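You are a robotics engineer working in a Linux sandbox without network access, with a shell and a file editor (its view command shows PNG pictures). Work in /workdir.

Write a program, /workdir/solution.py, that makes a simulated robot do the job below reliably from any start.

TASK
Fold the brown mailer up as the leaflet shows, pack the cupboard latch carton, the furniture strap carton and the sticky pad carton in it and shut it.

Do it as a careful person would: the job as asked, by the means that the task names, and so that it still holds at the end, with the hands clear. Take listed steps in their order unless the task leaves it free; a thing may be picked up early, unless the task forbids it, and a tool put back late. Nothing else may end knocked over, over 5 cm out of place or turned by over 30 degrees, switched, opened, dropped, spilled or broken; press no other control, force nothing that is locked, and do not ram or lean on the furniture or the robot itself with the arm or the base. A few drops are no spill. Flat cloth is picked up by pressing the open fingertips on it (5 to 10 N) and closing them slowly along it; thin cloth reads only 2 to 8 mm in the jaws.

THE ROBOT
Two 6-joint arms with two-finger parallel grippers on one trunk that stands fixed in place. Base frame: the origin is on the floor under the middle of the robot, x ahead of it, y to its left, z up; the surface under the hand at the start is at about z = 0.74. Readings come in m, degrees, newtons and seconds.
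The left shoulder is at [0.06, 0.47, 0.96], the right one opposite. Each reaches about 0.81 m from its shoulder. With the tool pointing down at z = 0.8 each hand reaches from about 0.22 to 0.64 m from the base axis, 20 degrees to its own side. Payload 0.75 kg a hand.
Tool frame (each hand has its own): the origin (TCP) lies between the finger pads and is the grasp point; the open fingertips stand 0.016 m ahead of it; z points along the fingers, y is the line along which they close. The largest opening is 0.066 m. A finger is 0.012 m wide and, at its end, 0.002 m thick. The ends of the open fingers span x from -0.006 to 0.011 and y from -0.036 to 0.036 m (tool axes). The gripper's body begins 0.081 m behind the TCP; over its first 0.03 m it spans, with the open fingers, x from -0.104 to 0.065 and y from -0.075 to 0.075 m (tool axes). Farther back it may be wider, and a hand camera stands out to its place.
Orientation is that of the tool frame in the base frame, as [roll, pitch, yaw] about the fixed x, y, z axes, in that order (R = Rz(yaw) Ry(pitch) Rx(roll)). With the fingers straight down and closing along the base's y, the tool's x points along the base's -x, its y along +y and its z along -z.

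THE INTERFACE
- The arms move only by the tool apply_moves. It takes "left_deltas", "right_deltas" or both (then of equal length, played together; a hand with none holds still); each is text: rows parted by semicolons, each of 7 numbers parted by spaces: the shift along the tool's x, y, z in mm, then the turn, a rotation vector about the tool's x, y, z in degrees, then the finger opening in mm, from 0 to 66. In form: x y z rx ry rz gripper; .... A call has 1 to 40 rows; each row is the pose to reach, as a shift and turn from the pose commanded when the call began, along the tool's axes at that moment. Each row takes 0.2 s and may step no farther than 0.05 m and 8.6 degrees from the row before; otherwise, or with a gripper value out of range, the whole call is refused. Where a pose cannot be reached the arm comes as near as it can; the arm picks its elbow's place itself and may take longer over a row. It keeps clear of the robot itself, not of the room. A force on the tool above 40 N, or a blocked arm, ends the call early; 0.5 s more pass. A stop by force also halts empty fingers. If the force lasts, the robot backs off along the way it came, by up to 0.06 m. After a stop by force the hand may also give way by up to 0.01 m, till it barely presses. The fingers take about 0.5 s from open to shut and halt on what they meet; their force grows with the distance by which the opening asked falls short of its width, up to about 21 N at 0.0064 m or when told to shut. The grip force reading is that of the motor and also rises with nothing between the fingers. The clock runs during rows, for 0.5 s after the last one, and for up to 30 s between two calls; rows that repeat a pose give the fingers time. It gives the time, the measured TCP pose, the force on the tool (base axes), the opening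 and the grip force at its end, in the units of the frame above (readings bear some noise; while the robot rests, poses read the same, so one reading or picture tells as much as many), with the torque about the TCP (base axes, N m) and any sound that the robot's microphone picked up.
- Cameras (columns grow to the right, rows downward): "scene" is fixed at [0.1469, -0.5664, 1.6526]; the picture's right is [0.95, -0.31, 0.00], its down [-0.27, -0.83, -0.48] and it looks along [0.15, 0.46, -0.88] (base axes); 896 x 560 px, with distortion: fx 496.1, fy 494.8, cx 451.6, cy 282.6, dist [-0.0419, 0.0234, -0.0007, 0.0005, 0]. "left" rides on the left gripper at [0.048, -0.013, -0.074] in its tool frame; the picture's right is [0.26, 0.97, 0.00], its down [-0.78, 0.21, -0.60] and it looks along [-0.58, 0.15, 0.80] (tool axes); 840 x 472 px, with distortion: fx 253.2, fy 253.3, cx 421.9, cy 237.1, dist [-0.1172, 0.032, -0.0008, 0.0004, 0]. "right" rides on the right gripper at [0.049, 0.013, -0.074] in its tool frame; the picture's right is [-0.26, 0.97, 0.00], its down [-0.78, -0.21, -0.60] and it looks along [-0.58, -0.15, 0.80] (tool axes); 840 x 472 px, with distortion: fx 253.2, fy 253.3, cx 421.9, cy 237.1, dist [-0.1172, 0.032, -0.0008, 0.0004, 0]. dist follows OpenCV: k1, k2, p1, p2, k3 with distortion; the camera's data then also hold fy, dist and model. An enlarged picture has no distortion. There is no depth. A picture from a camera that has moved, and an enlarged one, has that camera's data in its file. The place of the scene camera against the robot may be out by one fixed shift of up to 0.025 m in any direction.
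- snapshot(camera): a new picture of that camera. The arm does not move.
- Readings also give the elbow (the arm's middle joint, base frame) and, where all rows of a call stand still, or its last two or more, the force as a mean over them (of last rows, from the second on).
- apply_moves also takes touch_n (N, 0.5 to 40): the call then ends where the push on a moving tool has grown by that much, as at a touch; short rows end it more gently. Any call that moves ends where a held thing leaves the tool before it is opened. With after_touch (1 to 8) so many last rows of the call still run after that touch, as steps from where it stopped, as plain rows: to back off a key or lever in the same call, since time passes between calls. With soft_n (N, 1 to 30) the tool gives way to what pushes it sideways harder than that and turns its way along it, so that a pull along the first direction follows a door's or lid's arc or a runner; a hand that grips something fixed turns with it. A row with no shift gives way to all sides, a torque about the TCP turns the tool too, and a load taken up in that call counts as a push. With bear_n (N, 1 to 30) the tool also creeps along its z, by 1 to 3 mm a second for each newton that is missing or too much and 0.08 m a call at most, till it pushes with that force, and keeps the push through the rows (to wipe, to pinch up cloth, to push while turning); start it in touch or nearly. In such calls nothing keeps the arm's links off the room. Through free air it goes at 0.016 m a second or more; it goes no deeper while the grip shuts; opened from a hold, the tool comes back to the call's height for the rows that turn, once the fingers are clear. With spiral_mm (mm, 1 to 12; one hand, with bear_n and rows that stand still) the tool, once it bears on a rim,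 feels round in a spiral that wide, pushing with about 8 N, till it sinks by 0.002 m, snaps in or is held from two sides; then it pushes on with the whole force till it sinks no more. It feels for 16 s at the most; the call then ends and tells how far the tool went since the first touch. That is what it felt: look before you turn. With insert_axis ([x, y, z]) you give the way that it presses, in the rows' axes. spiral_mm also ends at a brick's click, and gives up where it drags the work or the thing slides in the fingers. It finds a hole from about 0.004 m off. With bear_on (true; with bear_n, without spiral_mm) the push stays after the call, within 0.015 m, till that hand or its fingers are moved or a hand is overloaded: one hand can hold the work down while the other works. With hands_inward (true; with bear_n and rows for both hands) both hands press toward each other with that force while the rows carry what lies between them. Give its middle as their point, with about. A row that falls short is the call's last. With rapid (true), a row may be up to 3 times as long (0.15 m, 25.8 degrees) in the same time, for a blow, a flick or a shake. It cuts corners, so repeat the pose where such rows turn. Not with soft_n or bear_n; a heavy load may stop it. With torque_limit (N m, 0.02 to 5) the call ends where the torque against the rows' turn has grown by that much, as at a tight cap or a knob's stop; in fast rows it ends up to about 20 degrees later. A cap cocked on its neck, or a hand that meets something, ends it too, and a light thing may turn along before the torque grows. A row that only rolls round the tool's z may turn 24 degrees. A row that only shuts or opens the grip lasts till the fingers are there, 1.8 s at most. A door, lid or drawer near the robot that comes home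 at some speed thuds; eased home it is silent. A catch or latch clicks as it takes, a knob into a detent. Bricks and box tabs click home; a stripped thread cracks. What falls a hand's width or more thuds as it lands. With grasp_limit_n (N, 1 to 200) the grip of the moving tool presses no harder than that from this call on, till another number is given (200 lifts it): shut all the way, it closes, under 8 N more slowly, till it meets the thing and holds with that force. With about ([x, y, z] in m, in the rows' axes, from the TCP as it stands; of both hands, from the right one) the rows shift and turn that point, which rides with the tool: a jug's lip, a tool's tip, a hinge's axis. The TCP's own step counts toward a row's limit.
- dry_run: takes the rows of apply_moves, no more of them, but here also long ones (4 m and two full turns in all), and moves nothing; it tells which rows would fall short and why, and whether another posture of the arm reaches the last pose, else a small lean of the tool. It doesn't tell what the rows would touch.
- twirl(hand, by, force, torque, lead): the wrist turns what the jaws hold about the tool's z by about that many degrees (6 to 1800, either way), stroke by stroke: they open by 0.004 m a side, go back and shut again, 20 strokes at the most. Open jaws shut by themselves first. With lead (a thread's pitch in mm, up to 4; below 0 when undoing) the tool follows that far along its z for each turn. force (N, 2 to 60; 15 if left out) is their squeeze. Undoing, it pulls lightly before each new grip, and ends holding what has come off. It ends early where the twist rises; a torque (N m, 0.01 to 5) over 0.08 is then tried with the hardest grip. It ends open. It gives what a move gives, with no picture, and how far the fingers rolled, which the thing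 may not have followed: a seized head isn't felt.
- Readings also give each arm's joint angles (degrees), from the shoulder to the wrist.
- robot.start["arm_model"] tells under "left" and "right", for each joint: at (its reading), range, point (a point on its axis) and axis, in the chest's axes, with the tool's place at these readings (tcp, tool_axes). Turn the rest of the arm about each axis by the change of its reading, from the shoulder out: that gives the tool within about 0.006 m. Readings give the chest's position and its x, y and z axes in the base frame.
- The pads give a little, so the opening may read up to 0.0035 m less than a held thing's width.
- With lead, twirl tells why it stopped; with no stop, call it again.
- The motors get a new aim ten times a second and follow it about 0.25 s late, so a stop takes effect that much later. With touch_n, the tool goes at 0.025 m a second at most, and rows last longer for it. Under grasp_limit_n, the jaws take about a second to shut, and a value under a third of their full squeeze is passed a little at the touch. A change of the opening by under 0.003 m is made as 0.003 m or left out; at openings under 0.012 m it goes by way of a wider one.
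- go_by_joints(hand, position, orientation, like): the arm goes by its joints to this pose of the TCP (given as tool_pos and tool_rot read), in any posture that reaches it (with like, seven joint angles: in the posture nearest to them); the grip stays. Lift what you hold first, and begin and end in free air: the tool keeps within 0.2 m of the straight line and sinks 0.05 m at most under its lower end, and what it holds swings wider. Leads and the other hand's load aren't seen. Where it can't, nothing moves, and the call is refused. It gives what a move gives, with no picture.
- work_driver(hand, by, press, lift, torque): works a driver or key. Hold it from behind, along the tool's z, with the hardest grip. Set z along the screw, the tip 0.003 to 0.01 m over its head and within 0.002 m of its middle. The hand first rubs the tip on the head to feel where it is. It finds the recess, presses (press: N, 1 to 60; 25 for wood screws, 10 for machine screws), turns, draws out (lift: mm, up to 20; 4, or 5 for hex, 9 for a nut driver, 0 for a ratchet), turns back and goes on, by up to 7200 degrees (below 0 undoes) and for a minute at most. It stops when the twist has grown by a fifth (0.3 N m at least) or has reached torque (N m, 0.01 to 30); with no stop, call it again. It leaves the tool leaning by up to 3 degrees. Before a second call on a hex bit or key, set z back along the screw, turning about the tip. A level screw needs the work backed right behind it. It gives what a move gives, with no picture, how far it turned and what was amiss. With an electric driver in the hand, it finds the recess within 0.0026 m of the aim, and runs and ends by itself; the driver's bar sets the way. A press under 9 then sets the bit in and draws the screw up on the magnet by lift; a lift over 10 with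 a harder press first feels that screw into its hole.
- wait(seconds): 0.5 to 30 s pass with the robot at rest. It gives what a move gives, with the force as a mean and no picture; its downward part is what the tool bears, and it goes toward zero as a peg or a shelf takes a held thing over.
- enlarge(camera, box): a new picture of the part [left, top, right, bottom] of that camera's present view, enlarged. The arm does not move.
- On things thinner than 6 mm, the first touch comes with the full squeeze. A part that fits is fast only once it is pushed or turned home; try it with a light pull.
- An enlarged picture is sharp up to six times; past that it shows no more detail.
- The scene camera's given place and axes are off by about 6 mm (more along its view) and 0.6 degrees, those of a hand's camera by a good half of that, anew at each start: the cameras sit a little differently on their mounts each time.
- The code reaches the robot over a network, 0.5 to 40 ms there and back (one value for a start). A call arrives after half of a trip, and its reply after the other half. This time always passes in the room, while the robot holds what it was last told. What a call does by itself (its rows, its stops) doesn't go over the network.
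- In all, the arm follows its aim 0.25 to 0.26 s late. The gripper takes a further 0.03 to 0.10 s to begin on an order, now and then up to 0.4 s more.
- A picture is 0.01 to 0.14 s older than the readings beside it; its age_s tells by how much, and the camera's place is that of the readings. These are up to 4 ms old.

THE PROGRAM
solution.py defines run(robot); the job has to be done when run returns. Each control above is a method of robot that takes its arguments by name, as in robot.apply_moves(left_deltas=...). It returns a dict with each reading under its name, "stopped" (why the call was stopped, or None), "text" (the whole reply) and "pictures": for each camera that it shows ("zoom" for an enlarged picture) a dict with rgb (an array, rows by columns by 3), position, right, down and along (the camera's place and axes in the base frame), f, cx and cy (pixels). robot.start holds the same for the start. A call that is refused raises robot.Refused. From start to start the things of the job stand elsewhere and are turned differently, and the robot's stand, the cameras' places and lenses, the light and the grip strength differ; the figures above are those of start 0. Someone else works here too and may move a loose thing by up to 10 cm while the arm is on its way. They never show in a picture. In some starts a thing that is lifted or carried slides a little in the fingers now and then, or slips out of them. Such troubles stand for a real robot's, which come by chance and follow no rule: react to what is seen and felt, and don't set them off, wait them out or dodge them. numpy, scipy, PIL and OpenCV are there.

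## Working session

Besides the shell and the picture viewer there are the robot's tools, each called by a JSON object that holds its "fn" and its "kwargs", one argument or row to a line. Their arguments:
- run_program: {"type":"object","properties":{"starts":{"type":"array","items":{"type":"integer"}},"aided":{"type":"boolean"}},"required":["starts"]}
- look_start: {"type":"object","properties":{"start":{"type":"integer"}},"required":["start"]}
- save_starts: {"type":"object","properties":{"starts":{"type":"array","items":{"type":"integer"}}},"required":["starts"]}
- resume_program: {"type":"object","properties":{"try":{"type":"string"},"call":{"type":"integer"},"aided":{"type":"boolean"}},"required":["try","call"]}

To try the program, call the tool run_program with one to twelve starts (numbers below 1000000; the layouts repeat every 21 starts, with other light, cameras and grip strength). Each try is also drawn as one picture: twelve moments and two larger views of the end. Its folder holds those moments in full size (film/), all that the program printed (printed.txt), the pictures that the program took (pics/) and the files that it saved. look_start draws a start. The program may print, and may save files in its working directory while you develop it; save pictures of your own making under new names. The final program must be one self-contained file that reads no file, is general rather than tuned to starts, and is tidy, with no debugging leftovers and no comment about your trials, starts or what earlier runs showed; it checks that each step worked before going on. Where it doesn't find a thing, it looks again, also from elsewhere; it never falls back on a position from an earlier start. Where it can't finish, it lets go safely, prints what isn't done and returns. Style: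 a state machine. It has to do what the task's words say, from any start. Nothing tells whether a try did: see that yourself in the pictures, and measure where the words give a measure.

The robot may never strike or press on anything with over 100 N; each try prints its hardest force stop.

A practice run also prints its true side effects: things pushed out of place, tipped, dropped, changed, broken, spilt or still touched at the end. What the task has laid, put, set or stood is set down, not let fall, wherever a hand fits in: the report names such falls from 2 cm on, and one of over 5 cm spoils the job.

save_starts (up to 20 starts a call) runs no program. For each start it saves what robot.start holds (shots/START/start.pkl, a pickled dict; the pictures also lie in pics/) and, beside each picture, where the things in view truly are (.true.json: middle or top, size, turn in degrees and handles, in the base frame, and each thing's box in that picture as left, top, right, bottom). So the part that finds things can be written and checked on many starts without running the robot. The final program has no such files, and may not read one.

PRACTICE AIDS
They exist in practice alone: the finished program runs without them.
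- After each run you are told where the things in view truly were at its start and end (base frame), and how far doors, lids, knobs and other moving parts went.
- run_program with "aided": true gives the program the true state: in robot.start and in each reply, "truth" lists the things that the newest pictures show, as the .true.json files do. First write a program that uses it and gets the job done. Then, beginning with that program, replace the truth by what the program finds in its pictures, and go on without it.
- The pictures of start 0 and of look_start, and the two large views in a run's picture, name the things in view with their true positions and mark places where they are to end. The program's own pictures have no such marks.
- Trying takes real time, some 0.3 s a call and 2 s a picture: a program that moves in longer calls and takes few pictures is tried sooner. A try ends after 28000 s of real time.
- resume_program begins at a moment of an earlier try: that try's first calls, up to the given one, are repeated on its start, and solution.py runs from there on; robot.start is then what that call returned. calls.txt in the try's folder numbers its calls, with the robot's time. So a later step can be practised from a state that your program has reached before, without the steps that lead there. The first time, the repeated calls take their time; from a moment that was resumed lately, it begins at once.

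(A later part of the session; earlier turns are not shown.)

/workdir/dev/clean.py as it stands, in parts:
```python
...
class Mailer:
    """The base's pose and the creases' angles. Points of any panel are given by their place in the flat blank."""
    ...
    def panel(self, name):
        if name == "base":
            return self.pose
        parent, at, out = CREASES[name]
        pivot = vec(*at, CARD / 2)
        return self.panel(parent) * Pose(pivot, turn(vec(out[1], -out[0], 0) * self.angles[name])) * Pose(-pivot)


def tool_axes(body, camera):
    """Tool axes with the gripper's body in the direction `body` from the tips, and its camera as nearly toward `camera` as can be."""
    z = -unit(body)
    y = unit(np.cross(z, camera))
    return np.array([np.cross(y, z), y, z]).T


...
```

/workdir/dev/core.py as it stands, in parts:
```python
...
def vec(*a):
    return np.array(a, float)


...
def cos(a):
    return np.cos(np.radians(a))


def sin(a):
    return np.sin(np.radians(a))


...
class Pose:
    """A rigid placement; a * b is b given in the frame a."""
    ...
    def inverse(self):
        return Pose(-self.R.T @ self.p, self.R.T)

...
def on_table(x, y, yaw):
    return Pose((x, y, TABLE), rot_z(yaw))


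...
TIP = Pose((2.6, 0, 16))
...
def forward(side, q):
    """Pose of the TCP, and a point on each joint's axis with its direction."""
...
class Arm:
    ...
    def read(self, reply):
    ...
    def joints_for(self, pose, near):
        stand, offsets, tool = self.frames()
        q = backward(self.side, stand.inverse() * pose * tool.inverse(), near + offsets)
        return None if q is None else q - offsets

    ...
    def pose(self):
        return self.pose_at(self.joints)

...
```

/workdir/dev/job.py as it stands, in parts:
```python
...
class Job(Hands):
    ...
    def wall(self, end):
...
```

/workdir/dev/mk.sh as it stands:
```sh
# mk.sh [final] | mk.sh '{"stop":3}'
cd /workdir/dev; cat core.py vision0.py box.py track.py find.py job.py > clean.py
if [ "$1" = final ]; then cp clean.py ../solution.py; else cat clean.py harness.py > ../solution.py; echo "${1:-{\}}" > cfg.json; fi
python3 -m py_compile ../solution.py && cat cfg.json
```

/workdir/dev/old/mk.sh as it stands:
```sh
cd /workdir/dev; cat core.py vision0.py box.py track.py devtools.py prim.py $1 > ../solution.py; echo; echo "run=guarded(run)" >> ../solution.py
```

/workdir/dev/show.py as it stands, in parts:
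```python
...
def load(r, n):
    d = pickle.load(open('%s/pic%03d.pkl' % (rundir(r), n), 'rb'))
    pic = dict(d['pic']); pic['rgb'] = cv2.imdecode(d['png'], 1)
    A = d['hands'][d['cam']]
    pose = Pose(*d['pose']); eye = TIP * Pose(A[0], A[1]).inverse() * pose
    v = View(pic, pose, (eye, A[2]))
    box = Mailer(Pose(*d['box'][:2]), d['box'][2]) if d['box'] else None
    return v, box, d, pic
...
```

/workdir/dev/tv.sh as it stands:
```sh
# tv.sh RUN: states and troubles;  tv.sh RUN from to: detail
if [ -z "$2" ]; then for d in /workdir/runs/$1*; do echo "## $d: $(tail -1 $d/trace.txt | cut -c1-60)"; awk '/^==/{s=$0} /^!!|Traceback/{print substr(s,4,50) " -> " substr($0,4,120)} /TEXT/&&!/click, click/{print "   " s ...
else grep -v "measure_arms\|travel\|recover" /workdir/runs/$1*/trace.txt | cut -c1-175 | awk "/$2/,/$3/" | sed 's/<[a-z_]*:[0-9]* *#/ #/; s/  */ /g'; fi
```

{"fn": "run_program", "kwargs": {
  "starts": [3,9,26,37,21,23],
  "aided": true
}}

```text
start 3: the program ran to its end; ended at 1054 s after 619 calls; force stops 1, the hardest at 40 N; side effects: none; picture: runs/067_start3/film.png
truly, at the start (base frame, m): brown mailer middle [0.341, -0.025, 0.741], turned -116.0 degrees; cupboard latch carton middle [0.358, 0.362, 0.748], turned 123.0 degrees; brown mailer inside top [0.345, -0.027, 0.743], turned -116.0 degrees; furniture strap carton middle [0.34, -0.331, 0.748], turned -56.0 degrees; sticky pad carton middle [0.497, -0.289, 0.748], turned -96.0 degrees; brown mailer right back ear middle [0.371, -0.168, 0.741], turned to 0.0 degrees (shut 90.0, open 0.0); brown mailer left front ear middle [0.312, 0.118, 0.741], turned to -0.0 degrees (shut 90.0, open 0.0); brown mailer left outer wall middle [0.398, 0.09, 0.741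], turned to -0.0 degrees (shut 90.0, open 0.0); brown mailer left wall top middle [0.415, 0.124, 0.741], turned to 0.0 degrees (shut 90.0, open 0.0); brown mailer right lid wing middle [0.455, -0.201, 0.741], turned to 0.0 degrees (shut 90.0, open 0.0); brown mailer right wall top middle [0.268, -0.174, 0.741], turned to 0.0 degrees (shut 90.0, open 0.0); brown mailer right outer wall middle [0.284, -0.14, 0.741], turned to -0.0 degrees (shut 90.0, open 0.0); brown mailer left inner wall middle [0.431, 0.157, 0.741], turned to 0.0 degrees (shut 90.0, open 0.0); brown mailer front wall middle [0.26, 0.015, 0.741], turned to 0.0 degrees (shut 90.0, open 0.0); brown mailer right inner wall middle [0.251, -0.207, 0.741], turned to 0.0 degrees (shut 90.0, open 0.0); brown mailer left back ear middle [0.472, 0.038, 0.741], turned to 0.0 degrees (shut 90.0, open 0.0)
truly, at the end (base frame, m): brown mailer middle [0.341, -0.001, 0.741], turned -90.0 degrees; brown mailer inside top [0.345, -0.001, 0.743], turned -90.0 degrees; furniture strap carton middle [0.343, 0.002, 0.768], turned 89.0 degrees; sticky pad carton middle [0.345, -0.002, 0.784], turned -89.0 degrees; brown mailer right wall top middle [0.342, -0.091, 0.81], turned to 90.8 degrees (shut 90.0, open 0.0); brown mailer left wall top middle [0.34, 0.089, 0.81], turned to 92.9 degrees (shut 90.0, open 0.0); brown mailer right outer wall middle [0.342, -0.094, 0.776], turned to 89.6 degrees (shut 90.0, open 0.0); brown mailer left outer wall middle [0.34, 0.093, 0.776], turned to 89.6 degrees (shut 90.0, open 0.0); brown mailer right front ear middle [0.31, -0.091, 0.775], turned to 89.5 degrees (shut 90.0, open 0.0); brown mailer right lid wing middle [0.343, -0.083, 0.783], turned to 89.7 degrees (shut 90.0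, open 0.0); brown mailer left lid wing middle [0.342, 0.081, 0.783], turned to 90.3 degrees (shut 90.0, open 0.0); brown mailer right inner wall middle [0.342, -0.087, 0.776], turned to 88.6 degrees (shut 90.0, open 0.0); brown mailer left inner wall middle [0.34, 0.086, 0.776], turned to 86.5 degrees (shut 90.0, open 0.0); brown mailer right back ear middle [0.373, -0.091, 0.774], turned to 89.5 degrees (shut 90.0, open 0.0); brown mailer lid middle [0.342, -0.001, 0.808], turned to 91.3 degrees (shut 90.0, open 0.0); brown mailer front wall middle [0.284, -0.001, 0.776], turned to 89.3 degrees (shut 90.0, open 0.0)
truly, parts that move: brown mailer right back ear turns from 90 (shut) to 0 (open) degrees: 0 at the start, -11.3 to 172 on the way, 89.5 at the end; brown mailer left front ear turns from 90 (shut) to 0 (open) degrees: -0 at the start, -51.9 to 172 on the way, 89.5 at the end; brown mailer left outer wall turns from 90 (shut) to 0 (open) degrees: -0 at the start, -0 to 90.6 on the way, 89.6 at the end; brown mailer left wall top turns from 90 (shut) to 0 (open) degrees: 0 at the start, -0.1 to 101.1 on the way, 92.9 at the end; brown mailer right lid wing turns from 90 (shut) to 0 (open) degrees: 0 at the start, 0 to 172 on the way, 89.7 at the end; brown mailer right wall top turns from 90 (shut) to 0 (open) degrees: 0 at the start, -0.2 to 99.4 on the way, 90.8 at the end; brown mailer right outer wall turns from 90 (shut) to 0 (open) degrees: -0 at the start, -5.4 to 90.4 on the way, 89.6 at the end; brown mailer left inner wall turns from 90 (shut) to 0 (open) degrees: 0 at the start, 0 to 111.1 on the way, 86.5 at the end
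fold the left side: the tabs of the left side have not clicked
fold the left side: a move ended early: stopped in row 7 (left hand): the force on the tool passed its limit at 40 N (the readings are from after the stop); the commanded pose is now the measured one
the mailer is folded, packed and shut

start 9: the program ran to its end; ended at 898 s after 531 calls; force stops 0; side effects: none; picture: runs/067_start9/film.png
truly, at the start (base frame, m): brown mailer middle [0.309, 0.018, 0.741], turned -72.0 degrees; cupboard latch carton middle [0.358, 0.319, 0.748], turned 143.0 degrees; brown mailer inside top [0.313, 0.019, 0.743], turned -72.0 degrees; furniture strap carton middle [0.246, -0.34, 0.748], turned -119.0 degrees; sticky pad carton middle [0.618, -0.249, 0.748], turned 5.0 degrees; brown mailer left back ear middle [0.358, 0.156, 0.741], turned to 0.0 degrees (shut 90.0, open 0.0); brown mailer left outer wall middle [0.268, 0.139, 0.741], turned to -0.0 degrees (shut 90.0, open 0.0); brown mailer left wall top middle [0.256, 0.175, 0.741], turned to 0.0 degrees (shut 90.0, open 0.0); brown mailer right inner wall middle [0.373, -0.175, 0.741], turned to 0.0 degrees (shut 90.0, open 0.0); brown mailer back wall middle [0.395, 0.047, 0.741], turned to -0.0 degrees (shut 90.0, open 0.0); brown mailer left lid wing middle [0.446, 0.177, 0.741], turned to 0.0 degrees (shut 90.0, open 0.0); brown mailer right wall top middle [0.362, -0.139, 0.741], turned to 0.0 degrees (shut 90.0, open 0.0); brown mailer left inner wall middle [0.245, 0.211, 0.741], turned to 0.0 degrees (shut 90.0, open 0.0); brown mailer left front ear middle [0.188, 0.099, 0.741], turned to -0.0 degrees (shut 90.0, open 0.0); brown mailer lid middle [0.48, 0.075, 0.741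], turned to -0.0 degrees (shut 90.0, open 0.0); brown mailer right outer wall middle [0.35, -0.103, 0.741], turned to -0.0 degrees (shut 90.0, open 0.0)
truly, at the end (base frame, m): brown mailer right wall top middle [0.345, -0.092, 0.81], turned to 91.9 degrees (shut 90.0, open 0.0); brown mailer left wall top middle [0.344, 0.088, 0.81], turned to 93.4 degrees (shut 90.0, open 0.0); brown mailer right outer wall middle [0.345, -0.095, 0.776], turned to 89.6 degrees (shut 90.0, open 0.0); brown mailer left outer wall middle [0.344, 0.092, 0.776], turned to 89.6 degrees (shut 90.0, open 0.0); brown mailer right lid wing middle [0.346, -0.084, 0.783], turned to 89.1 degrees (shut 90.0, open 0.0); brown mailer right inner wall middle [0.345, -0.088, 0.776], turned to 87.5 degrees (shut 90.0, open 0.0); brown mailer left lid wing middle [0.345, 0.08, 0.783], turned to 89.6 degrees (shut 90.0, open 0.0); brown mailer left inner wall middle [0.344, 0.085, 0.776], turned to 86.0 degrees (shut 90.0, open 0.0); brown mailer lid middle [0.345, -0.002, 0.808], turned to 91.3 degrees (shut 90.0, open 0.0); brown mailer front wall middle [0.287, -0.002, 0.776], turned to 89.3 degrees (shut 90.0, open 0.0); brown mailer back wall middle [0.4, -0.002, 0.776], turned to 91.1 degrees (shut 90.0, open 0.0)
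truly, parts that move: brown mailer left back ear turns from 90 (shut) to 0 (open) degrees: 0 at the start, -62.2 to 172 on the way, 89.5 at the end; brown mailer left outer wall turns from 90 (shut) to 0 (open) degrees: -0 at the start, -0 to 90.6 on the way, 89.6 at the end; brown mailer left wall top turns from 90 (shut) to 0 (open) degrees: 0 at the start, -0.7 to 98.5 on the way, 93.4 at the end; brown mailer right inner wall turns from 90 (shut) to 0 (open) degrees: 0 at the start, -0.2 to 110.7 on the way, 87.5 at the end; brown mailer back wall turns from 90 (shut) to 0 (open) degrees: -0 at the start, -0 to 143.6 on the way, 91.1 at the end; brown mailer left lid wing turns from 90 (shut) to 0 (open) degrees: 0 at the start, -3.7 to 172 on the way, 89.6 at the end; brown mailer right wall top turns from 90 (shut) to 0 (open) degrees: 0 at the start, -0.1 to 96.5 on the way, 91.9 at the end; brown mailer left inner wall turns from 90 (shut) to 0 (open) degrees: 0 at the start, -0.3 to 100.7 on the way, 86 at the end
the mailer is folded, packed and shut

start 26: the program ran to its end; ended at 1009 s after 603 calls; force stops 0; side effects: none; picture: runs/067_start26/film.png
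truly, at the start (base frame, m): brown mailer middle [0.313, 0.041, 0.741], turned -128.0 degrees; cupboard latch carton middle [0.341, 0.345, 0.748], turned -118.0 degrees; brown mailer inside top [0.316, 0.039, 0.743], turned -128.0 degrees; furniture strap carton middle [0.294, -0.305, 0.748], turned 155.0 degrees; sticky pad carton middle [0.515, -0.247, 0.748], turned -71.0 degrees; brown mailer left outer wall middle [0.392, 0.142, 0.741], turned to -0.0 degrees (shut 90.0, open 0.0); brown mailer left wall top middle [0.416, 0.172, 0.741], turned to 0.0 degrees (shut 90.0, open 0.0); brown mailer left inner wall middle [0.439, 0.201, 0.741], turned to 0.0 degrees (shut 90.0, open 0.0); brown mailer left front ear middle [0.314, 0.187, 0.741], turned to -0.0 degrees (shut 90.0, open 0.0); brown mailer left back ear middle [0.455, 0.076, 0.741], turned to 0.0 degrees (shut 90.0, open 0.0); brown mailer front wall middle [0.242, 0.097, 0.741], turned to 0.0 degrees (shut 90.0, open 0.0); brown mailer back wall middle [0.385, -0.015, 0.741], turned to -0.0 degrees (shut 90.0, open 0.0); brown mailer left lid wing middle [0.521, 0.014, 0.741], turned to 0.0 degrees (shut 90.0, open 0.0); brown mailer right back ear middle [0.312, -0.105, 0.741], turned to 0.0 degrees (shut 90.0, open 0.0); brown mailer right lid wing middle [0.388, -0.155, 0.741], turned to 0.0 degrees (shut 90.0, open 0.0); brown mailer lid middle [0.455, -0.07, 0.741], turned to -0.0 degrees (shut 90.0, open 0.0)
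truly, at the end (base frame, m): brown mailer left wall top middle [0.337, 0.089, 0.81], turned to 93.1 degrees (shut 90.0, open 0.0); brown mailer right wall top middle [0.338, -0.092, 0.81], turned to 93.3 degrees (shut 90.0, open 0.0); brown mailer left outer wall middle [0.337, 0.092, 0.776], turned to 89.6 degrees (shut 90.0, open 0.0); brown mailer right outer wall middle [0.338, -0.095, 0.776], turned to 89.6 degrees (shut 90.0, open 0.0); brown mailer left lid wing middle [0.339, 0.081, 0.783], turned to 89.4 degrees (shut 90.0, open 0.0); brown mailer right lid wing middle [0.339, -0.083, 0.783], turned to 90.1 degrees (shut 90.0, open 0.0); brown mailer left inner wall middle [0.337, 0.085, 0.776], turned to 86.3 degrees (shut 90.0, open 0.0); brown mailer right inner wall middle [0.338, -0.088, 0.776], turned to 86.1 degrees (shut 90.0, open 0.0); brown mailer lid middle [0.338, -0.001, 0.808], turned to 91.4 degrees (shut 90.0, open 0.0); brown mailer front wall middle [0.281, -0.001, 0.776], turned to 89.4 degrees (shut 90.0, open 0.0); brown mailer back wall middle [0.393, -0.001, 0.776], turned to 90.9 degrees (shut 90.0, open 0.0)
truly, parts that move: brown mailer left outer wall turns from 90 (shut) to 0 (open) degrees: -0 at the start, -0 to 90.4 on the way, 89.6 at the end; brown mailer left wall top turns from 90 (shut) to 0 (open) degrees: 0 at the start, -0.7 to 100.4 on the way, 93.1 at the end; brown mailer left inner wall turns from 90 (shut) to 0 (open) degrees: 0 at the start, -0.3 to 103.1 on the way, 86.3 at the end; brown mailer left front ear turns from 90 (shut) to 0 (open) degrees: -0 at the start, -52 to 172 on the way, 89.5 at the end; brown mailer left back ear turns from 90 (shut) to 0 (open) degrees: 0 at the start, -62.3 to 172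 on the way, 89.5 at the end; brown mailer front wall turns from 90 (shut) to 0 (open) degrees: 0 at the start, 0 to 146.9 on the way, 89.4 at the end; brown mailer back wall turns from 90 (shut) to 0 (open) degrees: -0 at the start, -0 to 143.9 on the way, 90.9 at the end; brown mailer left lid wing turns from 90 (shut) to 0 (open) degrees: 0 at the start, -4.8 to 172 on the way, 89.4 at the end
clear the table: the fingers came down on something beside the sticky pad carton
shut the lid: the lid stands at 87 degrees
the mailer is folded, packed and shut

start 37: the program ran to its end; ended at 436 s after 280 calls; force stops 0; side effects: none; picture: runs/067_start37/film.png
truly, at the start (base frame, m): brown mailer middle [0.314, -0.088, 0.741], turned -116.0 degrees; cupboard latch carton middle [0.433, 0.357, 0.748], turned 84.0 degrees; brown mailer inside top [0.318, -0.09, 0.743], turned -116.0 degrees; furniture strap carton middle [0.442, -0.423, 0.748], turned -180.0 degrees; sticky pad carton middle [0.514, -0.292, 0.75], turned -17.0 degrees; brown mailer left outer wall middle [0.37, 0.027, 0.741], turned to -0.0 degrees (shut 90.0, open 0.0); brown mailer left wall top middle [0.386, 0.061, 0.741], turned to 0.0 degrees (shut 90.0, open 0.0); brown mailer left front ear middle [0.283, 0.054, 0.741], turned to -0.0 degrees (shut 90.0, open 0.0); brown mailer left inner wall middle [0.402, 0.095, 0.741], turned to 0.0 degrees (shut 90.0, open 0.0); brown mailer left back ear middle [0.445, -0.024, 0.741], turned to 0.0 degrees (shut 90.0, open 0.0); brown mailer right lid wing middle [0.43, -0.264, 0.741], turned to 0.0 degrees (shut 90.0, open 0.0); brown mailer front wall middle [0.232, -0.049, 0.741], turned to 0.0 degrees (shut 90.0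, open 0.0); brown mailer right back ear middle [0.345, -0.231, 0.741], turned to 0.0 degrees (shut 90.0, open 0.0); brown mailer back wall middle [0.396, -0.128, 0.741], turned to -0.0 degrees (shut 90.0, open 0.0); brown mailer right inner wall middle [0.226, -0.271, 0.741], turned to 0.0 degrees (shut 90.0, open 0.0); brown mailer left lid wing middle [0.523, -0.07, 0.741], turned to 0.0 degrees (shut 90.0, open 0.0)
truly, at the end (base frame, m): brown mailer middle [0.384, 0.008, 0.741], turned -94.0 degrees; cupboard latch carton middle [0.439, 0.359, 0.748], turned 0.0 degrees; brown mailer inside top [0.388, 0.008, 0.743], turned -94.0 degrees; furniture strap carton middle [0.442, -0.423, 0.748], turned -180.0 degrees; sticky pad carton middle [0.352, -0.359, 0.748], turned 0.0 degrees; brown mailer left inner wall middle [0.399, 0.211, 0.742], turned to 0.1 degrees (shut 90.0, open 0.0); brown mailer right lid wing middle [0.478, -0.106, 0.857], turned to 0.0 degrees (shut 90.0, open 0.0); brown mailer right inner wall middle [0.37, -0.194, 0.742], turned to 0.1 degrees (shut 90.0, open 0.0); brown mailer left wall top middle [0.396, 0.174, 0.742], turned to -0.1 degrees (shut 90.0, open 0.0); brown mailer left lid wing middle [0.493, 0.108, 0.857], turned to 0.0 degrees (shut 90.0, open 0.0); brown mailer left front ear middle [0.349, 0.101, 0.78], turned to 90.6 degrees (shut 90.0, open 0.0); brown mailer right wall top middle [0.373, -0.157, 0.742], turned to -0.1 degrees (shut 90.0, open 0.0); brown mailer left outer wall middle [0.394, 0.136, 0.742], turned to 0.0 degrees (shut 90.0, open 0.0); brown mailer left back ear middle [0.436, 0.094, 0.782], turned to 90.6 degrees (shut 90.0, open 0.0); brown mailer right back ear middle [0.447, -0.111, 0.772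], turned to -4.4 degrees (shut 90.0, open 0.0); brown mailer right front ear middle [0.308, -0.102, 0.773], turned to -5.7 degrees (shut 90.0, open 0.0)
truly, parts that move: brown mailer left outer wall turns from 90 (shut) to 0 (open) degrees: -0 at the start, -0 to 1.3 on the way, 0 at the end; brown mailer left wall top turns from 90 (shut) to 0 (open) degrees: 0 at the start, -0.1 to 0 on the way, -0.1 at the end; brown mailer left front ear turns from 90 (shut) to 0 (open) degrees: -0 at the start, -52 to 172 on the way, 90.6 at the end; brown mailer left inner wall turns from 90 (shut) to 0 (open) degrees: 0 at the start, 0 to 0.1 on the way, 0.1 at the end; brown mailer left back ear turns from 90 (shut) to 0 (open) degrees: 0 at the start, -62.8 to 172 on the way, 90.6 at the end; brown mailer right lid wing turns from 90 (shut) to 0 (open) degrees: 0 at the start, 0 to 0 on the way, 0 at the end; brown mailer front wall turns from 90 (shut) to 0 (open) degrees: 0 at the start, 0 to 146.3 on the way, 73.4 at the end; brown mailer right back ear turns from 90 (shut) to 0 (open) degrees: 0 at the start, -11.8 to 0 on the way, -4.4 at the end
fold the right ears: a move ended early: a row fell short
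fold the right ears: a move ended early: a row fell short
fold the right ears: a move ended early: a row fell short
not done: fold the right ears; fold the right side; fold the left side; fold the tuck flap; fold the left wing; fold the right wing; pack the cupboard latch carton; pack the furniture strap carton; pack the sticky pad carton; shut the lid

start 21: the program ran to its end; ended at 920 s after 541 calls; force stops 0; side effects: none; picture: runs/067_start21/film.png
truly, at the start (base frame, m): brown mailer middle [0.301, -0.075, 0.741], turned -75.0 degrees; cupboard latch carton middle [0.304, 0.376, 0.748], turned 76.0 degrees; brown mailer inside top [0.305, -0.074, 0.743], turned -75.0 degrees; furniture strap carton middle [0.282, -0.457, 0.748], turned 139.0 degrees; sticky pad carton middle [0.483, -0.263, 0.748], turned 124.0 degrees; brown mailer left back ear middle [0.359, 0.059, 0.741], turned to 0.0 degrees (shut 90.0, open 0.0); brown mailer left outer wall middle [0.269, 0.048, 0.741], turned to -0.0 degrees (shut 90.0, open 0.0); brown mailer left wall top middle [0.259, 0.085, 0.741], turned to 0.0 degrees (shut 90.0, open 0.0); brown mailer left lid wing middle [0.448, 0.075, 0.741], turned to 0.0 degrees (shut 90.0, open 0.0); brown mailer back wall middle [0.39, -0.052, 0.741], turned to -0.0 degrees (shut 90.0, open 0.0); brown mailer left inner wall middle [0.25, 0.121, 0.741], turned to 0.0 degrees (shut 90.0, open 0.0); brown mailer right inner wall middle [0.353, -0.272, 0.741], turned to 0.0 degrees (shut 90.0, open 0.0); brown mailer lid middle [0.476, -0.029, 0.741], turned to -0.0 degrees (shut 90.0, open 0.0); brown mailer right wall top middle [0.344, -0.236, 0.741], turned to 0.0 degrees (shut 90.0, open 0.0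); brown mailer left front ear middle [0.185, 0.013, 0.741], turned to -0.0 degrees (shut 90.0, open 0.0); brown mailer right outer wall middle [0.334, -0.199, 0.741], turned to -0.0 degrees (shut 90.0, open 0.0)
truly, at the end (base frame, m): brown mailer left wall top middle [0.347, 0.083, 0.81], turned to 93.1 degrees (shut 90.0, open 0.0); brown mailer right wall top middle [0.346, -0.097, 0.81], turned to 93.1 degrees (shut 90.0, open 0.0); brown mailer left outer wall middle [0.347, 0.087, 0.776], turned to 89.6 degrees (shut 90.0, open 0.0); brown mailer right outer wall middle [0.346, -0.1, 0.776], turned to 89.6 degrees (shut 90.0, open 0.0); brown mailer left lid wing middle [0.348, 0.075, 0.783], turned to 89.6 degrees (shut 90.0, open 0.0); brown mailer right lid wing middle [0.348, -0.089, 0.783], turned to 90.2 degrees (shut 90.0, open 0.0); brown mailer left inner wall middle [0.347, 0.079, 0.776], turned to 86.3 degrees (shut 90.0, open 0.0); brown mailer right inner wall middle [0.346, -0.093, 0.776], turned to 86.3 degrees (shut 90.0, open 0.0); brown mailer lid middle [0.347, -0.007, 0.808], turned to 91.3 degrees (shut 90.0, open 0.0); brown mailer front wall middle [0.29, -0.007, 0.776], turned to 89.3 degrees (shut 90.0, open 0.0); brown mailer back wall middle [0.403, -0.007, 0.776], turned to 91.1 degrees (shut 90.0, open 0.0)
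truly, parts that move: brown mailer left back ear turns from 90 (shut) to 0 (open) degrees: 0 at the start, -63 to 172 on the way, 89.5 at the end; brown mailer left outer wall turns from 90 (shut) to 0 (open) degrees: -0 at the start, -0 to 90.4 on the way, 89.6 at the end; brown mailer left wall top turns from 90 (shut) to 0 (open) degrees: 0 at the start, -0.1 to 99.8 on the way, 93.1 at the end; brown mailer left lid wing turns from 90 (shut) to 0 (open) degrees: 0 at the start, -5.6 to 172 on the way, 89.6 at the end; brown mailer back wall turns from 90 (shut) to 0 (open) degrees: -0 at the start, -0 to 144 on the way, 91.1 at the end; brown mailer left inner wall turns from 90 (shut) to 0 (open) degrees: 0 at the start, 0 to 105.6 on the way, 86.3 at the end; brown mailer right inner wall turns from 90 (shut) to 0 (open) degrees: 0 at the start, 0 to 111.2 on the way, 86.3 at the end; brown mailer lid turns from 90 (shut) to 0 (open) degrees: -0 at the start, -78.7 to 91.3 on the way, 91.3 at the end
the mailer is folded, packed and shut

start 23: the program ran to its end; ended at 1027 s after 617 calls; force stops 0; side effects: none; picture: runs/067_start23/film.png
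truly, at the start (base frame, m): brown mailer middle [0.323, -0.035, 0.741], turned -109.0 degrees; cupboard latch carton middle [0.394, 0.347, 0.748], turned -29.0 degrees; brown mailer inside top [0.327, -0.036, 0.743], turned -109.0 degrees; furniture strap carton middle [0.433, -0.279, 0.748], turned 149.0 degrees; sticky pad carton middle [0.417, -0.375, 0.748], turned 26.0 degrees; brown mailer right lid wing middle [0.459, -0.194, 0.741], turned to 0.0 degrees (shut 90.0, open 0.0); brown mailer right back ear middle [0.371, -0.172, 0.741], turned to 0.0 degrees (shut 90.0, open 0.0); brown mailer left outer wall middle [0.364, 0.087, 0.741], turned to -0.0 degrees (shut 90.0, open 0.0); brown mailer left wall top middle [0.376, 0.123, 0.741], turned to 0.0 degrees (shut 90.0, open 0.0); brown mailer left front ear middle [0.275, 0.103, 0.741], turned to -0.0 degrees (shut 90.0, open 0.0); brown mailer left inner wall middle [0.388, 0.158, 0.741], turned to 0.0 degrees (shut 90.0, open 0.0); brown mailer left back ear middle [0.445, 0.046, 0.741], turned to 0.0 degrees (shut 90.0, open 0.0); brown mailer right inner wall middle [0.258, -0.227, 0.741], turned to 0.0 degrees (shut 90.0, open 0.0); brown mailer right wall top middle [0.27, -0.192, 0.741], turned to 0.0 degrees (shut 90.0, open 0.0); brown mailer lid middle [0.494, -0.092, 0.741], turned to -0.0 degrees (shut 90.0, open 0.0); brown mailer right outer wall middle [0.282, -0.156, 0.741], turned to -0.0 degrees (shut 90.0, open 0.0)
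truly, at the end (base frame, m): brown mailer right wall top middle [0.343, -0.098, 0.81], turned to 94.9 degrees (shut 90.0, open 0.0); brown mailer left wall top middle [0.346, 0.082, 0.81], turned to 92.9 degrees (shut 90.0, open 0.0); brown mailer right outer wall middle [0.343, -0.101, 0.776], turned to 89.6 degrees (shut 90.0, open 0.0); brown mailer left outer wall middle [0.346, 0.086, 0.776], turned to 89.6 degrees (shut 90.0, open 0.0); brown mailer right lid wing middle [0.345, -0.09, 0.783], turned to 89.5 degrees (shut 90.0, open 0.0); brown mailer right inner wall middle [0.343, -0.095, 0.776], turned to 85.3 degrees (shut 90.0, open 0.0); brown mailer left lid wing middle [0.347, 0.074, 0.783], turned to 90.7 degrees (shut 90.0, open 0.0); brown mailer left inner wall middle [0.346, 0.079, 0.776], turned to 86.5 degrees (shut 90.0, open 0.0); brown mailer lid middle [0.345, -0.008, 0.808], turned to 91.4 degrees (shut 90.0, open 0.0); brown mailer front wall middle [0.288, -0.007, 0.776], turned to 89.4 degrees (shut 90.0, open 0.0); brown mailer back wall middle [0.401, -0.009, 0.776], turned to 90.9 degrees (shut 90.0, open 0.0)
truly, parts that move: brown mailer right lid wing turns from 90 (shut) to 0 (open) degrees: 0 at the start, 0 to 172 on the way, 89.5 at the end; brown mailer right back ear turns from 90 (shut) to 0 (open) degrees: 0 at the start, -12.1 to 172 on the way, 89.5 at the end; brown mailer left outer wall turns from 90 (shut) to 0 (open) degrees: -0 at the start, -0.1 to 90.4 on the way, 89.6 at the end; brown mailer left wall top turns from 90 (shut) to 0 (open) degrees: 0 at the start, -0.1 to 100.3 on the way, 92.9 at the end; brown mailer left front ear turns from 90 (shut) to 0 (open) degrees: -0 at the start, -53 to 172 on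 the way, 89.5 at the end; brown mailer left inner wall turns from 90 (shut) to 0 (open) degrees: 0 at the start, 0 to 110.7 on the way, 86.5 at the end; brown mailer left back ear turns from 90 (shut) to 0 (open) degrees: 0 at the start, -61.9 to 172 on the way, 89.5 at the end; brown mailer right inner wall turns from 90 (shut) to 0 (open) degrees: 0 at the start, 0 to 109.3 on the way, 85.3 at the end
shut the lid: the lid stands at 87 degrees
shut the lid: the lid stands at 87 degrees
shut the lid: the lid stands at 87 degrees
not done: shut the lid
```

```bash
cd /workdir/dev; sh tv.sh 067 | cut -c1-260; sh tv.sh 067_start37 '== fold the right ears' '!!' | cut -c1-260 | head -16
```

```text
## /workdir/runs/067_start21: == end t920 real1028
   fold the right side  c stopped in row 8 (right hand): the held thing left the tool; the commanded pose is now the measured one
## /workdir/runs/067_start23: == end t1027 real1142
   fold the right side  c stopped in row 8 (right hand): the held thing left the tool; the commanded pose is now the measured one
   fold the left side  ck stopped in row 8 (left hand): the held thing left the tool; the commanded pose is now the measured one
shut the lid  ck15_518.pkl t839 real954 ->  the lid stands at 87 degrees
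shut the lid  ck15_558.pkl t920 real1043 ->  the lid stands at 87 degrees
shut the lid  ck15_587.pkl t973 real1090 ->  the lid stands at 87 degrees
## /workdir/runs/067_start26: == end t1009 real1114
clear the table  ck01_28.pkl t35 real27 ->  the fingers came down on something beside the sticky pad carton
   fold the right side  c stopped in row 8 (right hand): the held thing left the tool; the commanded pose is now the measured one
shut the lid  ck15_540.pkl t884 real977 ->  the lid stands at 87 degrees
## /workdir/runs/067_start3: == end t1053 real1177
   fold the right side  c stopped in row 8 (right hand): the held thing left the tool; the commanded pose is now the measured one
   fold the right side  c stopped in row 1 (right hand): the held thing left the tool; the commanded pose is now the measured one
   fold the left side  ck stopped in row 8 (left hand): the held thing left the tool; the commanded pose is now the measured one
   fold the left side  ck stopped in row 7 (left hand): the held thing left the tool; the commanded pose is now the measured one
   fold the left side  ck stopped in row 7 (left hand): the held thing left the tool; the commanded pose is now the measured one
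fold the left side  ck08_325.pkl t527 real571 ->  the tabs of the left side have not clicked
   fold the left side  ck stopped in row 7 (left hand): the force on the tool passed its limit at 40 N (the readings are from after the stop); the commande
fold the left side  ck08_394.pkl t641 real719 ->  a move ended early: stopped in row 7 (left hand): the force on the tool passed its limit at 40 N (the readings are from
## /workdir/runs/067_start37: == end t436 real463
   fold the right ears  c right hand out of reach, approached as far as the arm can: row 31 (row 31: the arm would meet the robot's body; short by 0.011 m 
fold the right ears  ck06_224.pkl t345 real381 ->  a move ended early: a row fell short
   fold the right ears  c right hand out of reach, approached as far as the arm can: row 30 (row 30: the arm would meet the robot's body; short by 0.011 m 
fold the right ears  ck06_243.pkl t378 real409 ->  a move ended early: a row fell short
   fold the right ears  c right hand out of reach, approached as far as the arm can: row 30 (row 30: the arm would meet the robot's body; short by 0.012 m 
fold the right ears  ck06_262.pkl t408 real437 ->  a move ended early: a row fell short
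## /workdir/runs/067_start9: == end t898 real989
   fold the right side  c stopped in row 8 (right hand): the held thing left the tool; the commanded pose is now the measured one
== fold the right ears ck06_224.pkl t345 real381
 LOOK ears:2 p74 [387.2 -2. ] -3.9 679/825 678/825 | dB -1.8 2.0 0.1 z0 t0 (0s)
 hold_base:5 #227 l tip [-30.7 39.1 109.1] err [-3.7 -0.9 -0.9] F [-5 5 0] w66.0
 LOOK hold_base:6<ears:4 p76 [388.3 -3.9] -4.1 546/622 547/622 | dB -0.7 0.1 -0.1 z0 t0 (0s)
 hold_base:7 #230 l tip [-15.2 41.6 8.7] err [ 1.8 1.6 -1.3] F [ 1 -1 1] w0.0
 hold_base:8 #231 l tip [-14.9 42.3 3.7] err [2.1 2.3 0.9] F [0 2 5] w0.0
 bear_down:2 #232 l tip [-14.5 42. 3.4] err [2.5 2. 0.6] F [-2 2 25] w0.0
 LOOK ears:5 p78 [388.8 -3.3] -4.0 344/448 344/448 | dB -0.2 0.7 0.0 z0 t0 fw=73(73) bw=71(70) rfe=-7(-6) (1s)
 TEXT right hand out of reach, approached as far as the arm can: row 31 (row 31: the arm would meet the robot's body; short by 0.011 m and 0.0 degrees)
 fold_ear:12 #235 r tip [ -88.9 -183.7 62.4] err [0. 0. 0.] F [1 1 2] w0.0
!! a move ended early: a row fell short
== fold the right ears ck06_243.pkl t378 real409
 LOOK ears:2 p81 [385.6 3.4] -4.1 691/832 692/832 | dB -1.4 1.4 -0.1 z0 t0 (1s)
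 hold_base:5 #246 l tip [-26.2 41.7 109.7] err [ 0.8 1.7 -0.3] F [-5 5 0] w65.8
 LOOK hold_base:6<ears:4 p83 [386. 1.6] -4.2 540/636 540/636 | dB -1.0 -0.4 -0.2 z0 t0 (0s)
 hold_base:7 #249 l tip [-16.5 40.8 11.8] err [0.5 0.8 1.8] F [1 0 1] w0.0
```

```bash
cd /workdir/runs; grep -h "LOOK shut:1[89]\|LOOK shut:2[0-9]" 067_start*/trace.txt | cut -c1-150; cd ../dev; sh tv.sh 067_start3 '== fold the left side' '== fold the tuck' | grep -E "^==|^!!|roll_side:(2[0-9]|3[0-9]|40)|click|LOOK|hold_side" | cut -c1-120 | head -34
```

```text
 LOOK shut:18 p138 [342.9  -5.5] -0.2 278/330 281/340 | dB -4.1 1.5 -0.2 z0 t0 (2s)
 LOOK shut:18 p140 [338.9  -2. ] 0.1 302/341 302/341 | dB -5.1 4.0 0.1 z0 t0 (2s)
 LOOK shut:18 p147 [339.2  -1.6] 0.1 303/340 303/340 | lid=87(92) tf=101(88) (2s)
 LOOK shut:18 p154 [339.7  -4.3] -0.5 300/344 300/344 | lid=87(91) tf=107(88) (2s)
 LOOK shut:18 p147 [344.  -2.] 0.1 305/356 284/311 | dB 7.0 -1.0 0.1 z0 t0 (2s)
 LOOK shut:18 p154 [344.1  -2.7] 0.1 306/346 305/346 | dB 7.1 -1.7 0.1 z0 t0 (2s)
 LOOK shut:18 p153 [336.6  -0. ] 0.4 285/340 289/344 | dB -4.4 1.0 0.4 z0 t0 lid=87(91) lfe=96(90) (2s)
 LOOK shut:18 p139 [338.6  -0.2] 0.6 281/340 284/344 | dB -5.4 1.8 0.6 z0 t0 (2s)
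/workdir/runs/067_start3/trace.txt: hold_side:5 #326 r tip [-42.3 -90.9 110.5] err [-0. -0.9 0.5] F [-2 -5 0] w65.9
/workdir/runs/067_start3/trace.txt: LOOK hold_side:6<side:13 p91 [394.2 0.1] -4.7 393/602 395/602 | dB -2.8 0.1 0.3 z0 t
/workdir/runs/067_start3/trace.txt: hold_side:7 #329 r tip [-20.9 -88.1 54.7] err [1.1 1.9 2.7] F [-1 -4 2] w40.0
/workdir/runs/067_start3/trace.txt: hold_side:8 #330 r tip [-20.1 -88.3 53. ] err [1.9 1.7 1. ] F [-3 -5 1] w8.6
/workdir/runs/067_start3/trace.txt: hold_side:10 #331 r tip [ -7.6 -90.4 53. ] err [1.1 0.7 1. ] F [0 0 1] w8.6
/workdir/runs/067_start3/trace.txt: LOOK side:14 p93 [401.2 0.7] 0.3 323/515 322/515 | dB -0.8 0.7 0.3 z0 t0 (0s)
/workdir/runs/067_start3/trace.txt: LOOK lift_edge:3<raise_side:11 p95 [399.3 1.8] -0.3 139/214 139/214 | dB -2.7 1.8 -0
/workdir/runs/067_start3/trace.txt: LOOK lift_edge:20<raise_side:11 p96 [399.4 0.8] -0.3 149/225 148/225 | dB -3.6 0.8 -
/workdir/runs/067_start3/trace.txt: LOOK raise_side:18<side:16 p97 [402.4 -0.7] 0.3 215/325 218/325 | dB -0.6 -0.7 1.3 z
/workdir/runs/067_start3/trace.txt: roll_side:22 #359 l tip [ -5. 257.8 70.1] err [-2. 2.2 -0.2] F [1 0 2] w0.0
/workdir/runs/067_start3/trace.txt: roll_side:23 #360 l tip [ 0.1 161.1 65.9] err [3.1 1.1 3.9] F [-3 2 1] w0.0
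/workdir/runs/067_start3/trace.txt: roll_side:25 #361 l tip [ 0.2 97.6 76. ] err [3.2 0.8 0.6] F [-4 4 3] w24.0
/workdir/runs/067_start3/trace.txt: roll_side:26 #362 l tip [ 0.3 86.2 72.1] err [ 3.3 -0.6 1.2] F [-2 7 5] w24.3
/workdir/runs/067_start3/trace.txt: roll_side:27 #363 l tip [-3. 85.9 53. ] err [-0. -0.9 -0.9] F [-3 7 19] w23.5
/workdir/runs/067_start3/trace.txt: roll_side:29 #364 l tip [-1.2 73. 26.1] err [ 1.8 -5.1 4.9] F [-2 4 3] w46.7
/workdir/runs/067_start3/trace.txt: roll_side:31 #366 l tip [ 0.8 87. 24.3] err [ 3.8 -0.5 3.4] F [ 0 -1 -2] w18.1
/workdir/runs/067_start3/trace.txt: roll_side:32 #367 l tip [-1.5 87.6 17. ] err [ 1.5 -2.4 2. ] F [ 1 -1 8] w15.9
/workdir/runs/067_start3/trace.txt: roll_side:34 #368 l tip [-0.8 89.7 15.8] err [ 2.2 -0.3 0.8] F [ 1 0 12] w9.5
/workdir/runs/067_start3/trace.txt: roll_side:35 #369 l tip [-0.2 82.3 22. ] err [ 2.8 -0.8 3.9] F [-4 6 1] w30.0
/workdir/runs/067_start3/trace.txt: roll_side:31 #371 l tip [ 1.2 86.9 22.5] err [ 4.2 -0.7 1.5] F [ 3 -4 -4] w16.2
/workdir/runs/067_start3/trace.txt: roll_side:32 #372 l tip [-0.2 88.3 16.3] err [ 2.8 -1.7 1.3] F [ 1 -3 7] w13.8
/workdir/runs/067_start3/trace.txt: roll_side:34 #373 l tip [ 0. 89.8 15.8] err [ 3. -0.2 0.8] F [-1 6 13] w9.2
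/workdir/runs/067_start3/trace.txt: roll_side:35 #374 l tip [-0.4 82. 22.5] err [ 2.6 -1.1 4.3] F [-4 5 2] w29.7
/workdir/runs/067_start3/trace.txt: roll_side:31 #376 l tip [ 0.6 87.5 22.3] err [ 3.6 -0.1 1.3] F [ 4 -7 -4] w16.2
/workdir/runs/067_start3/trace.txt: roll_side:32 #377 l tip [-1.2 88.6 14.8] err [ 1.8 -1.4 -0.2] F [ 1 -3 6] w13.8
/workdir/runs/067_start3/trace.txt: roll_side:34 #378 l tip [-1.1 89.8 13.7] err [ 1.9 -0.2 -1.3] F [-1 2 12] w9.5
/workdir/runs/067_start3/trace.txt: roll_side:35 #379 l tip [-0.9 81.4 20.2] err [ 2.1 -1.7 2.1] F [-3 5 1] w30.2
/workdir/runs/067_start3/trace.txt: roll_side:38 #380 l tip [ 1. 86.4 93.9] err [4. 0.4 3.9] F [ 1 -1 -3] w36.2
/workdir/runs/067_start3/trace.txt: roll_side:39 #381 l tip [-2.9 78. 84.2] err [ 0.1 -1. 2.2] F [-2 4 2] w0.0
/workdir/runs/067_start3/trace.txt: roll_side:40 #382 l tip [-2.8 78.1 70.6] err [ 0.2 -0.9 2.6] F [-3 3 28] w0.0
/workdir/runs/067_start3/trace.txt:!! the tabs of the left side have not clicked
/workdir/runs/067_start3/trace.txt: LOOK side:5 p100 [407.9 1. ] -1.2 317/532 297/602 334/692 303/539 314/625 341/691 | 
/workdir/runs/067_start3/trace.txt: hold_side:5 #397 r tip [-47.8 -92.3 106.8] err [-5.5 -2.3 -3.2] F [-3 -5 0] w63.7
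/workdir/runs/067_start3/trace.txt: LOOK hold_side:6<side:13 p102 [405. 0.5] -1.6 226/389 223/394 | dB 0.0 1.5 0.4 z0 t0
```

```bash
cd /workdir/dev; sh mk.sh '{"resume":"067_start3/ck08_325","stop":9,"tries":1,"watch":1,"film":["roll_side:25","roll_side:26","roll_side:27","roll_side:29","roll_side:3"]}'; cat > t2.py <<'EOF'
import pickle,glob,sys,os
src=''.join(open('/workdir/dev/%s.py'%f).read() for f in 'core vision0 box track find job'.split()); exec(src)
G={}; exec(open('/workdir/dev/chk.py').read(),G)
np.set_printoptions(precision=1,suppress=True)
class Un(pickle.Unpickler):
    def persistent_load(s,k): return None if k=='robot' else globals()[k]
def ck(p): return Un(open(glob.glob('/workdir/runs/'+p+'*')[0],'rb')).load()
if __name__=='__main__':
    d=ck('067_start37/ck06_224'); A=d['motion'].arms['right']; print(A.calibration)
    box=Mailer(on_table(388.8,-3.3,-4),d['box'].angles|{'front wall':73,'right front ear':-7}); wall=box.panel('front wall'); side=-1; sign=-1
    for back in (70,60,35,0):
        axes=wall.R@tool_axes((sign*sin(43),side*cos(43),0),-X); point=wall((sign*74.5,side*128,-22.3))-back*axes[:,2]; P=Pose(point,axes)
        q=A.joints_for(P,vec(40,0,100,0,70,0)); R=forward(-1,q)[0]*TIP
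        for tag,p in (('true',P),('read',R)):
            parts=G['parts'](p,0); out=[]
            for k,v in parts.items():
                dd=np.hypot(np.maximum(v[:,0]-170,0),np.maximum(v[:,2]-833,0)); out.append('%s %.0f'%(k,dd.min()))
            print(back,tag,box.pose.inverse()(p.p),out,q)
EOF
python3 t2.py; grep -n "fold_ear:12" ../runs/067_start{3,9,21,23,26}/trace.txt | grep "tip \[ *-" | cut -c9-110
```

```text
{"resume":"067_start3/ck08_325","stop":9,"tries":1,"watch":1,"film":["roll_side:25","roll_side:26","roll_side:27","roll_side:29","roll_side:3"]}
[-1.8 -0.   0.   5.   1.  -1.5  0.7 -0.3  0.6 -0.1 -0.2 -0.   1.4 -0.9  1.6  0.  -0.1  0.1]
70 true [ -98.4 -179.2   57.3] ['tip 98', 'fing 53', 'rail 12', 'cam 69', 'dummy 61', 'wrist 54'] [ 41.9  17.8 149.5 136.8  37.8 -10.7]
70 read [-120.6 -175.1   51.4] ['tip 76', 'fing 36', 'rail 0', 'cam 53', 'dummy 53', 'wrist 42'] [ 41.9  17.8 149.5 136.8  37.8 -10.7]
60 true [ -96.4 -171.9   50.8] ['tip 100', 'fing 54', 'rail 13', 'cam 69', 'dummy 62', 'wrist 54'] [ 42.9  20.  148.  138.5  38.2 -11.6]
60 read [-119.  -167.6   45. ] ['tip 78', 'fing 36', 'rail 0', 'cam 52', 'dummy 53', 'wrist 42'] [ 42.9  20.  148.  138.5  38.2 -11.6]
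35 true [ -91.4 -153.6   34.5] ['tip 106', 'fing 57', 'rail 15', 'cam 69', 'dummy 64', 'wrist 54'] [ 45.2  25.1 144.1 141.9  38.9 -13.2]
35 read [-114.9 -148.9   28.9] ['tip 84', 'fing 39', 'rail 0', 'cam 51', 'dummy 55', 'wrist 42'] [ 45.2  25.1 144.1 141.9  38.9 -13.2]
0 true [ -84.4 -128.    11.7] ['tip 115', 'fing 66', 'rail 24', 'cam 70', 'dummy 71', 'wrist 54'] [ 47.9  31.6 138.1 145.4  39.2 -14.3]
0 read [-108.9 -123.     6.2] ['tip 91', 'fing 47', 'rail 7', 'cam 52', 'dummy 61', 'wrist 44'] [ 47.9  31.6 138.1 145.4  39.2 -14.3]
067_start3/trace.txt:193:  fold_ear:12<ears:8             #221 l tip [-83.  126.1  12. ] err [ 0.3 -1.
067_start3/trace.txt:216:  fold_ear:12<ears:8             #247 r tip [ -82.8 -125.8   12.9] err [0.2 2
067_start9/trace.txt:198:  fold_ear:12<ears:8             #219 l tip [-83.5 128.6  14.8] err [-0.8  0.
067_start9/trace.txt:220:  fold_ear:12<ears:8             #244 r tip [ -84.1 -128.4   12.9] err [ 1.2 
067_start21/trace.txt:182:  fold_ear:12<ears:8             #205 l tip [-81.4 127.   13.4] err [ 1.7 -1
067_start21/trace.txt:205:  fold_ear:12<ears:8             #231 r tip [ -82.7 -126.9   12.3] err [1.5 
067_start23/trace.txt:181:  fold_ear:12<ears:8             #206 l tip [-81.6 126.3  14.1] err [ 0.9 -1
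067_start23/trace.txt:204:  fold_ear:12<ears:8             #232 r tip [ -79.4 -126.6   11.3] err [4.3 
067_start26/trace.txt:212:  fold_ear:12<ears:8             #240 l tip [-84.  127.7  11.4] err [-0.5 -0
067_start26/trace.txt:246:  fold_ear:12<ears:8             #274 r tip [ -83.8 -130.7   11.4] err [ 0.5
```

{"fn": "resume_program", "kwargs": {
  "try": "067_start3",
  "call": 325,
  "aided": true
}}

```text
start 3: the program ran to its end; ended at 623 s after 80 calls; force stops 0; side effects: none; picture: runs/068_start3/film.png
truly, at the start (base frame, m): brown mailer middle [0.341, -0.025, 0.741], turned -116.0 degrees; cupboard latch carton middle [0.358, 0.362, 0.748], turned 123.0 degrees; brown mailer inside top [0.345, -0.027, 0.743], turned -116.0 degrees; furniture strap carton middle [0.34, -0.331, 0.748], turned -56.0 degrees; sticky pad carton middle [0.497, -0.289, 0.748], turned -96.0 degrees; brown mailer right back ear middle [0.371, -0.168, 0.741], turned to 0.0 degrees (shut 90.0, open 0.0); brown mailer left front ear middle [0.312, 0.118, 0.741], turned to -0.0 degrees (shut 90.0, open 0.0); brown mailer left outer wall middle [0.398, 0.09, 0.741], turned to -0.0 degrees (shut 90.0, open 0.0); brown mailer left wall top middle [0.415, 0.124, 0.741], turned to 0.0 degrees (shut 90.0, open 0.0); brown mailer right lid wing middle [0.455, -0.201, 0.741], turned to 0.0 degrees (shut 90.0, open 0.0); brown mailer right wall top middle [0.268, -0.174, 0.741], turned to 0.0 degrees (shut 90.0, open 0.0); brown mailer right outer wall middle [0.284, -0.14, 0.741], turned to -0.0 degrees (shut 90.0, open 0.0); brown mailer left inner wall middle [0.431, 0.157, 0.741], turned to 0.0 degrees (shut 90.0, open 0.0); brown mailer front wall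 middle [0.26, 0.015, 0.741], turned to 0.0 degrees (shut 90.0, open 0.0); brown mailer right inner wall middle [0.251, -0.207, 0.741], turned to 0.0 degrees (shut 90.0, open 0.0); brown mailer left back ear middle [0.472, 0.038, 0.741], turned to 0.0 degrees (shut 90.0, open 0.0)
truly, at the end (base frame, m): brown mailer middle [0.406, -0.001, 0.741], turned -91.0 degrees; cupboard latch carton middle [0.351, 0.36, 0.748], turned 180.0 degrees; furniture strap carton middle [0.335, -0.361, 0.748], turned 0.0 degrees; sticky pad carton middle [0.501, -0.36, 0.748], turned 179.0 degrees; brown mailer right lid wing middle [0.463, -0.11, 0.865], turned to 0.0 degrees (shut 90.0, open 0.0); brown mailer left lid wing middle [0.47, 0.105, 0.865], turned to -1.4 degrees (shut 90.0, open 0.0); brown mailer left wall top middle [0.409, 0.09, 0.81], turned to 93.5 degrees (shut 90.0, open 0.0); brown mailer right wall top middle [0.404, -0.091, 0.81], turned to 93.4 degrees (shut 90.0, open 0.0); brown mailer left outer wall middle [0.409, 0.093, 0.776], turned to 89.6 degrees (shut 90.0, open 0.0); brown mailer right outer wall middle [0.404, -0.094, 0.776], turned to 89.6 degrees (shut 90.0, open 0.0); brown mailer left front ear middle [0.377, 0.09, 0.775], turned to 89.5 degrees (shut 90.0, open 0.0); brown mailer left inner wall middle [0.409, 0.086, 0.776], turned to 85.9 degrees (shut 90.0, open 0.0); brown mailer right front ear middle [0.372, -0.09, 0.775], turned to 89.5 degrees (shut 90.0, open 0.0); brown mailer right inner wall middle [0.404, -0.087, 0.776], turned to 86.0 degrees (shut 90.0, open 0.0); brown mailer right back ear middle [0.436, -0.091, 0.775], turned to 89.5 degrees (shut 90.0, open 0.0); brown mailer left back ear middle [0.44, 0.089, 0.775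], turned to 89.5 degrees (shut 90.0, open 0.0)
truly, parts that move: brown mailer right back ear turns from 90 (shut) to 0 (open) degrees: 0 at the start, -11.3 to 172 on the way, 89.5 at the end; brown mailer left front ear turns from 90 (shut) to 0 (open) degrees: -0 at the start, -51.9 to 172 on the way, 89.5 at the end; brown mailer left outer wall turns from 90 (shut) to 0 (open) degrees: -0 at the start, -0.1 to 90.4 on the way, 89.6 at the end; brown mailer left wall top turns from 90 (shut) to 0 (open) degrees: 0 at the start, -0.1 to 100.6 on the way, 93.5 at the end; brown mailer right lid wing turns from 90 (shut) to 0 (open) degrees: 0 at the start, 0 to 0 on the way, 0 at the end; brown mailer right wall top turns from 90 (shut) to 0 (open) degrees: 0 at the start, -0.2 to 99.4 on the way, 93.4 at the end; brown mailer right outer wall turns from 90 (shut) to 0 (open) degrees: -0 at the start, -5.4 to 90.4 on the way, 89.6 at the end; brown mailer left inner wall turns from 90 (shut) to 0 (open) degrees: 0 at the start, 0 to 104.5 on the way, 85.9 at the end
stopped before fold the tuck flap
```

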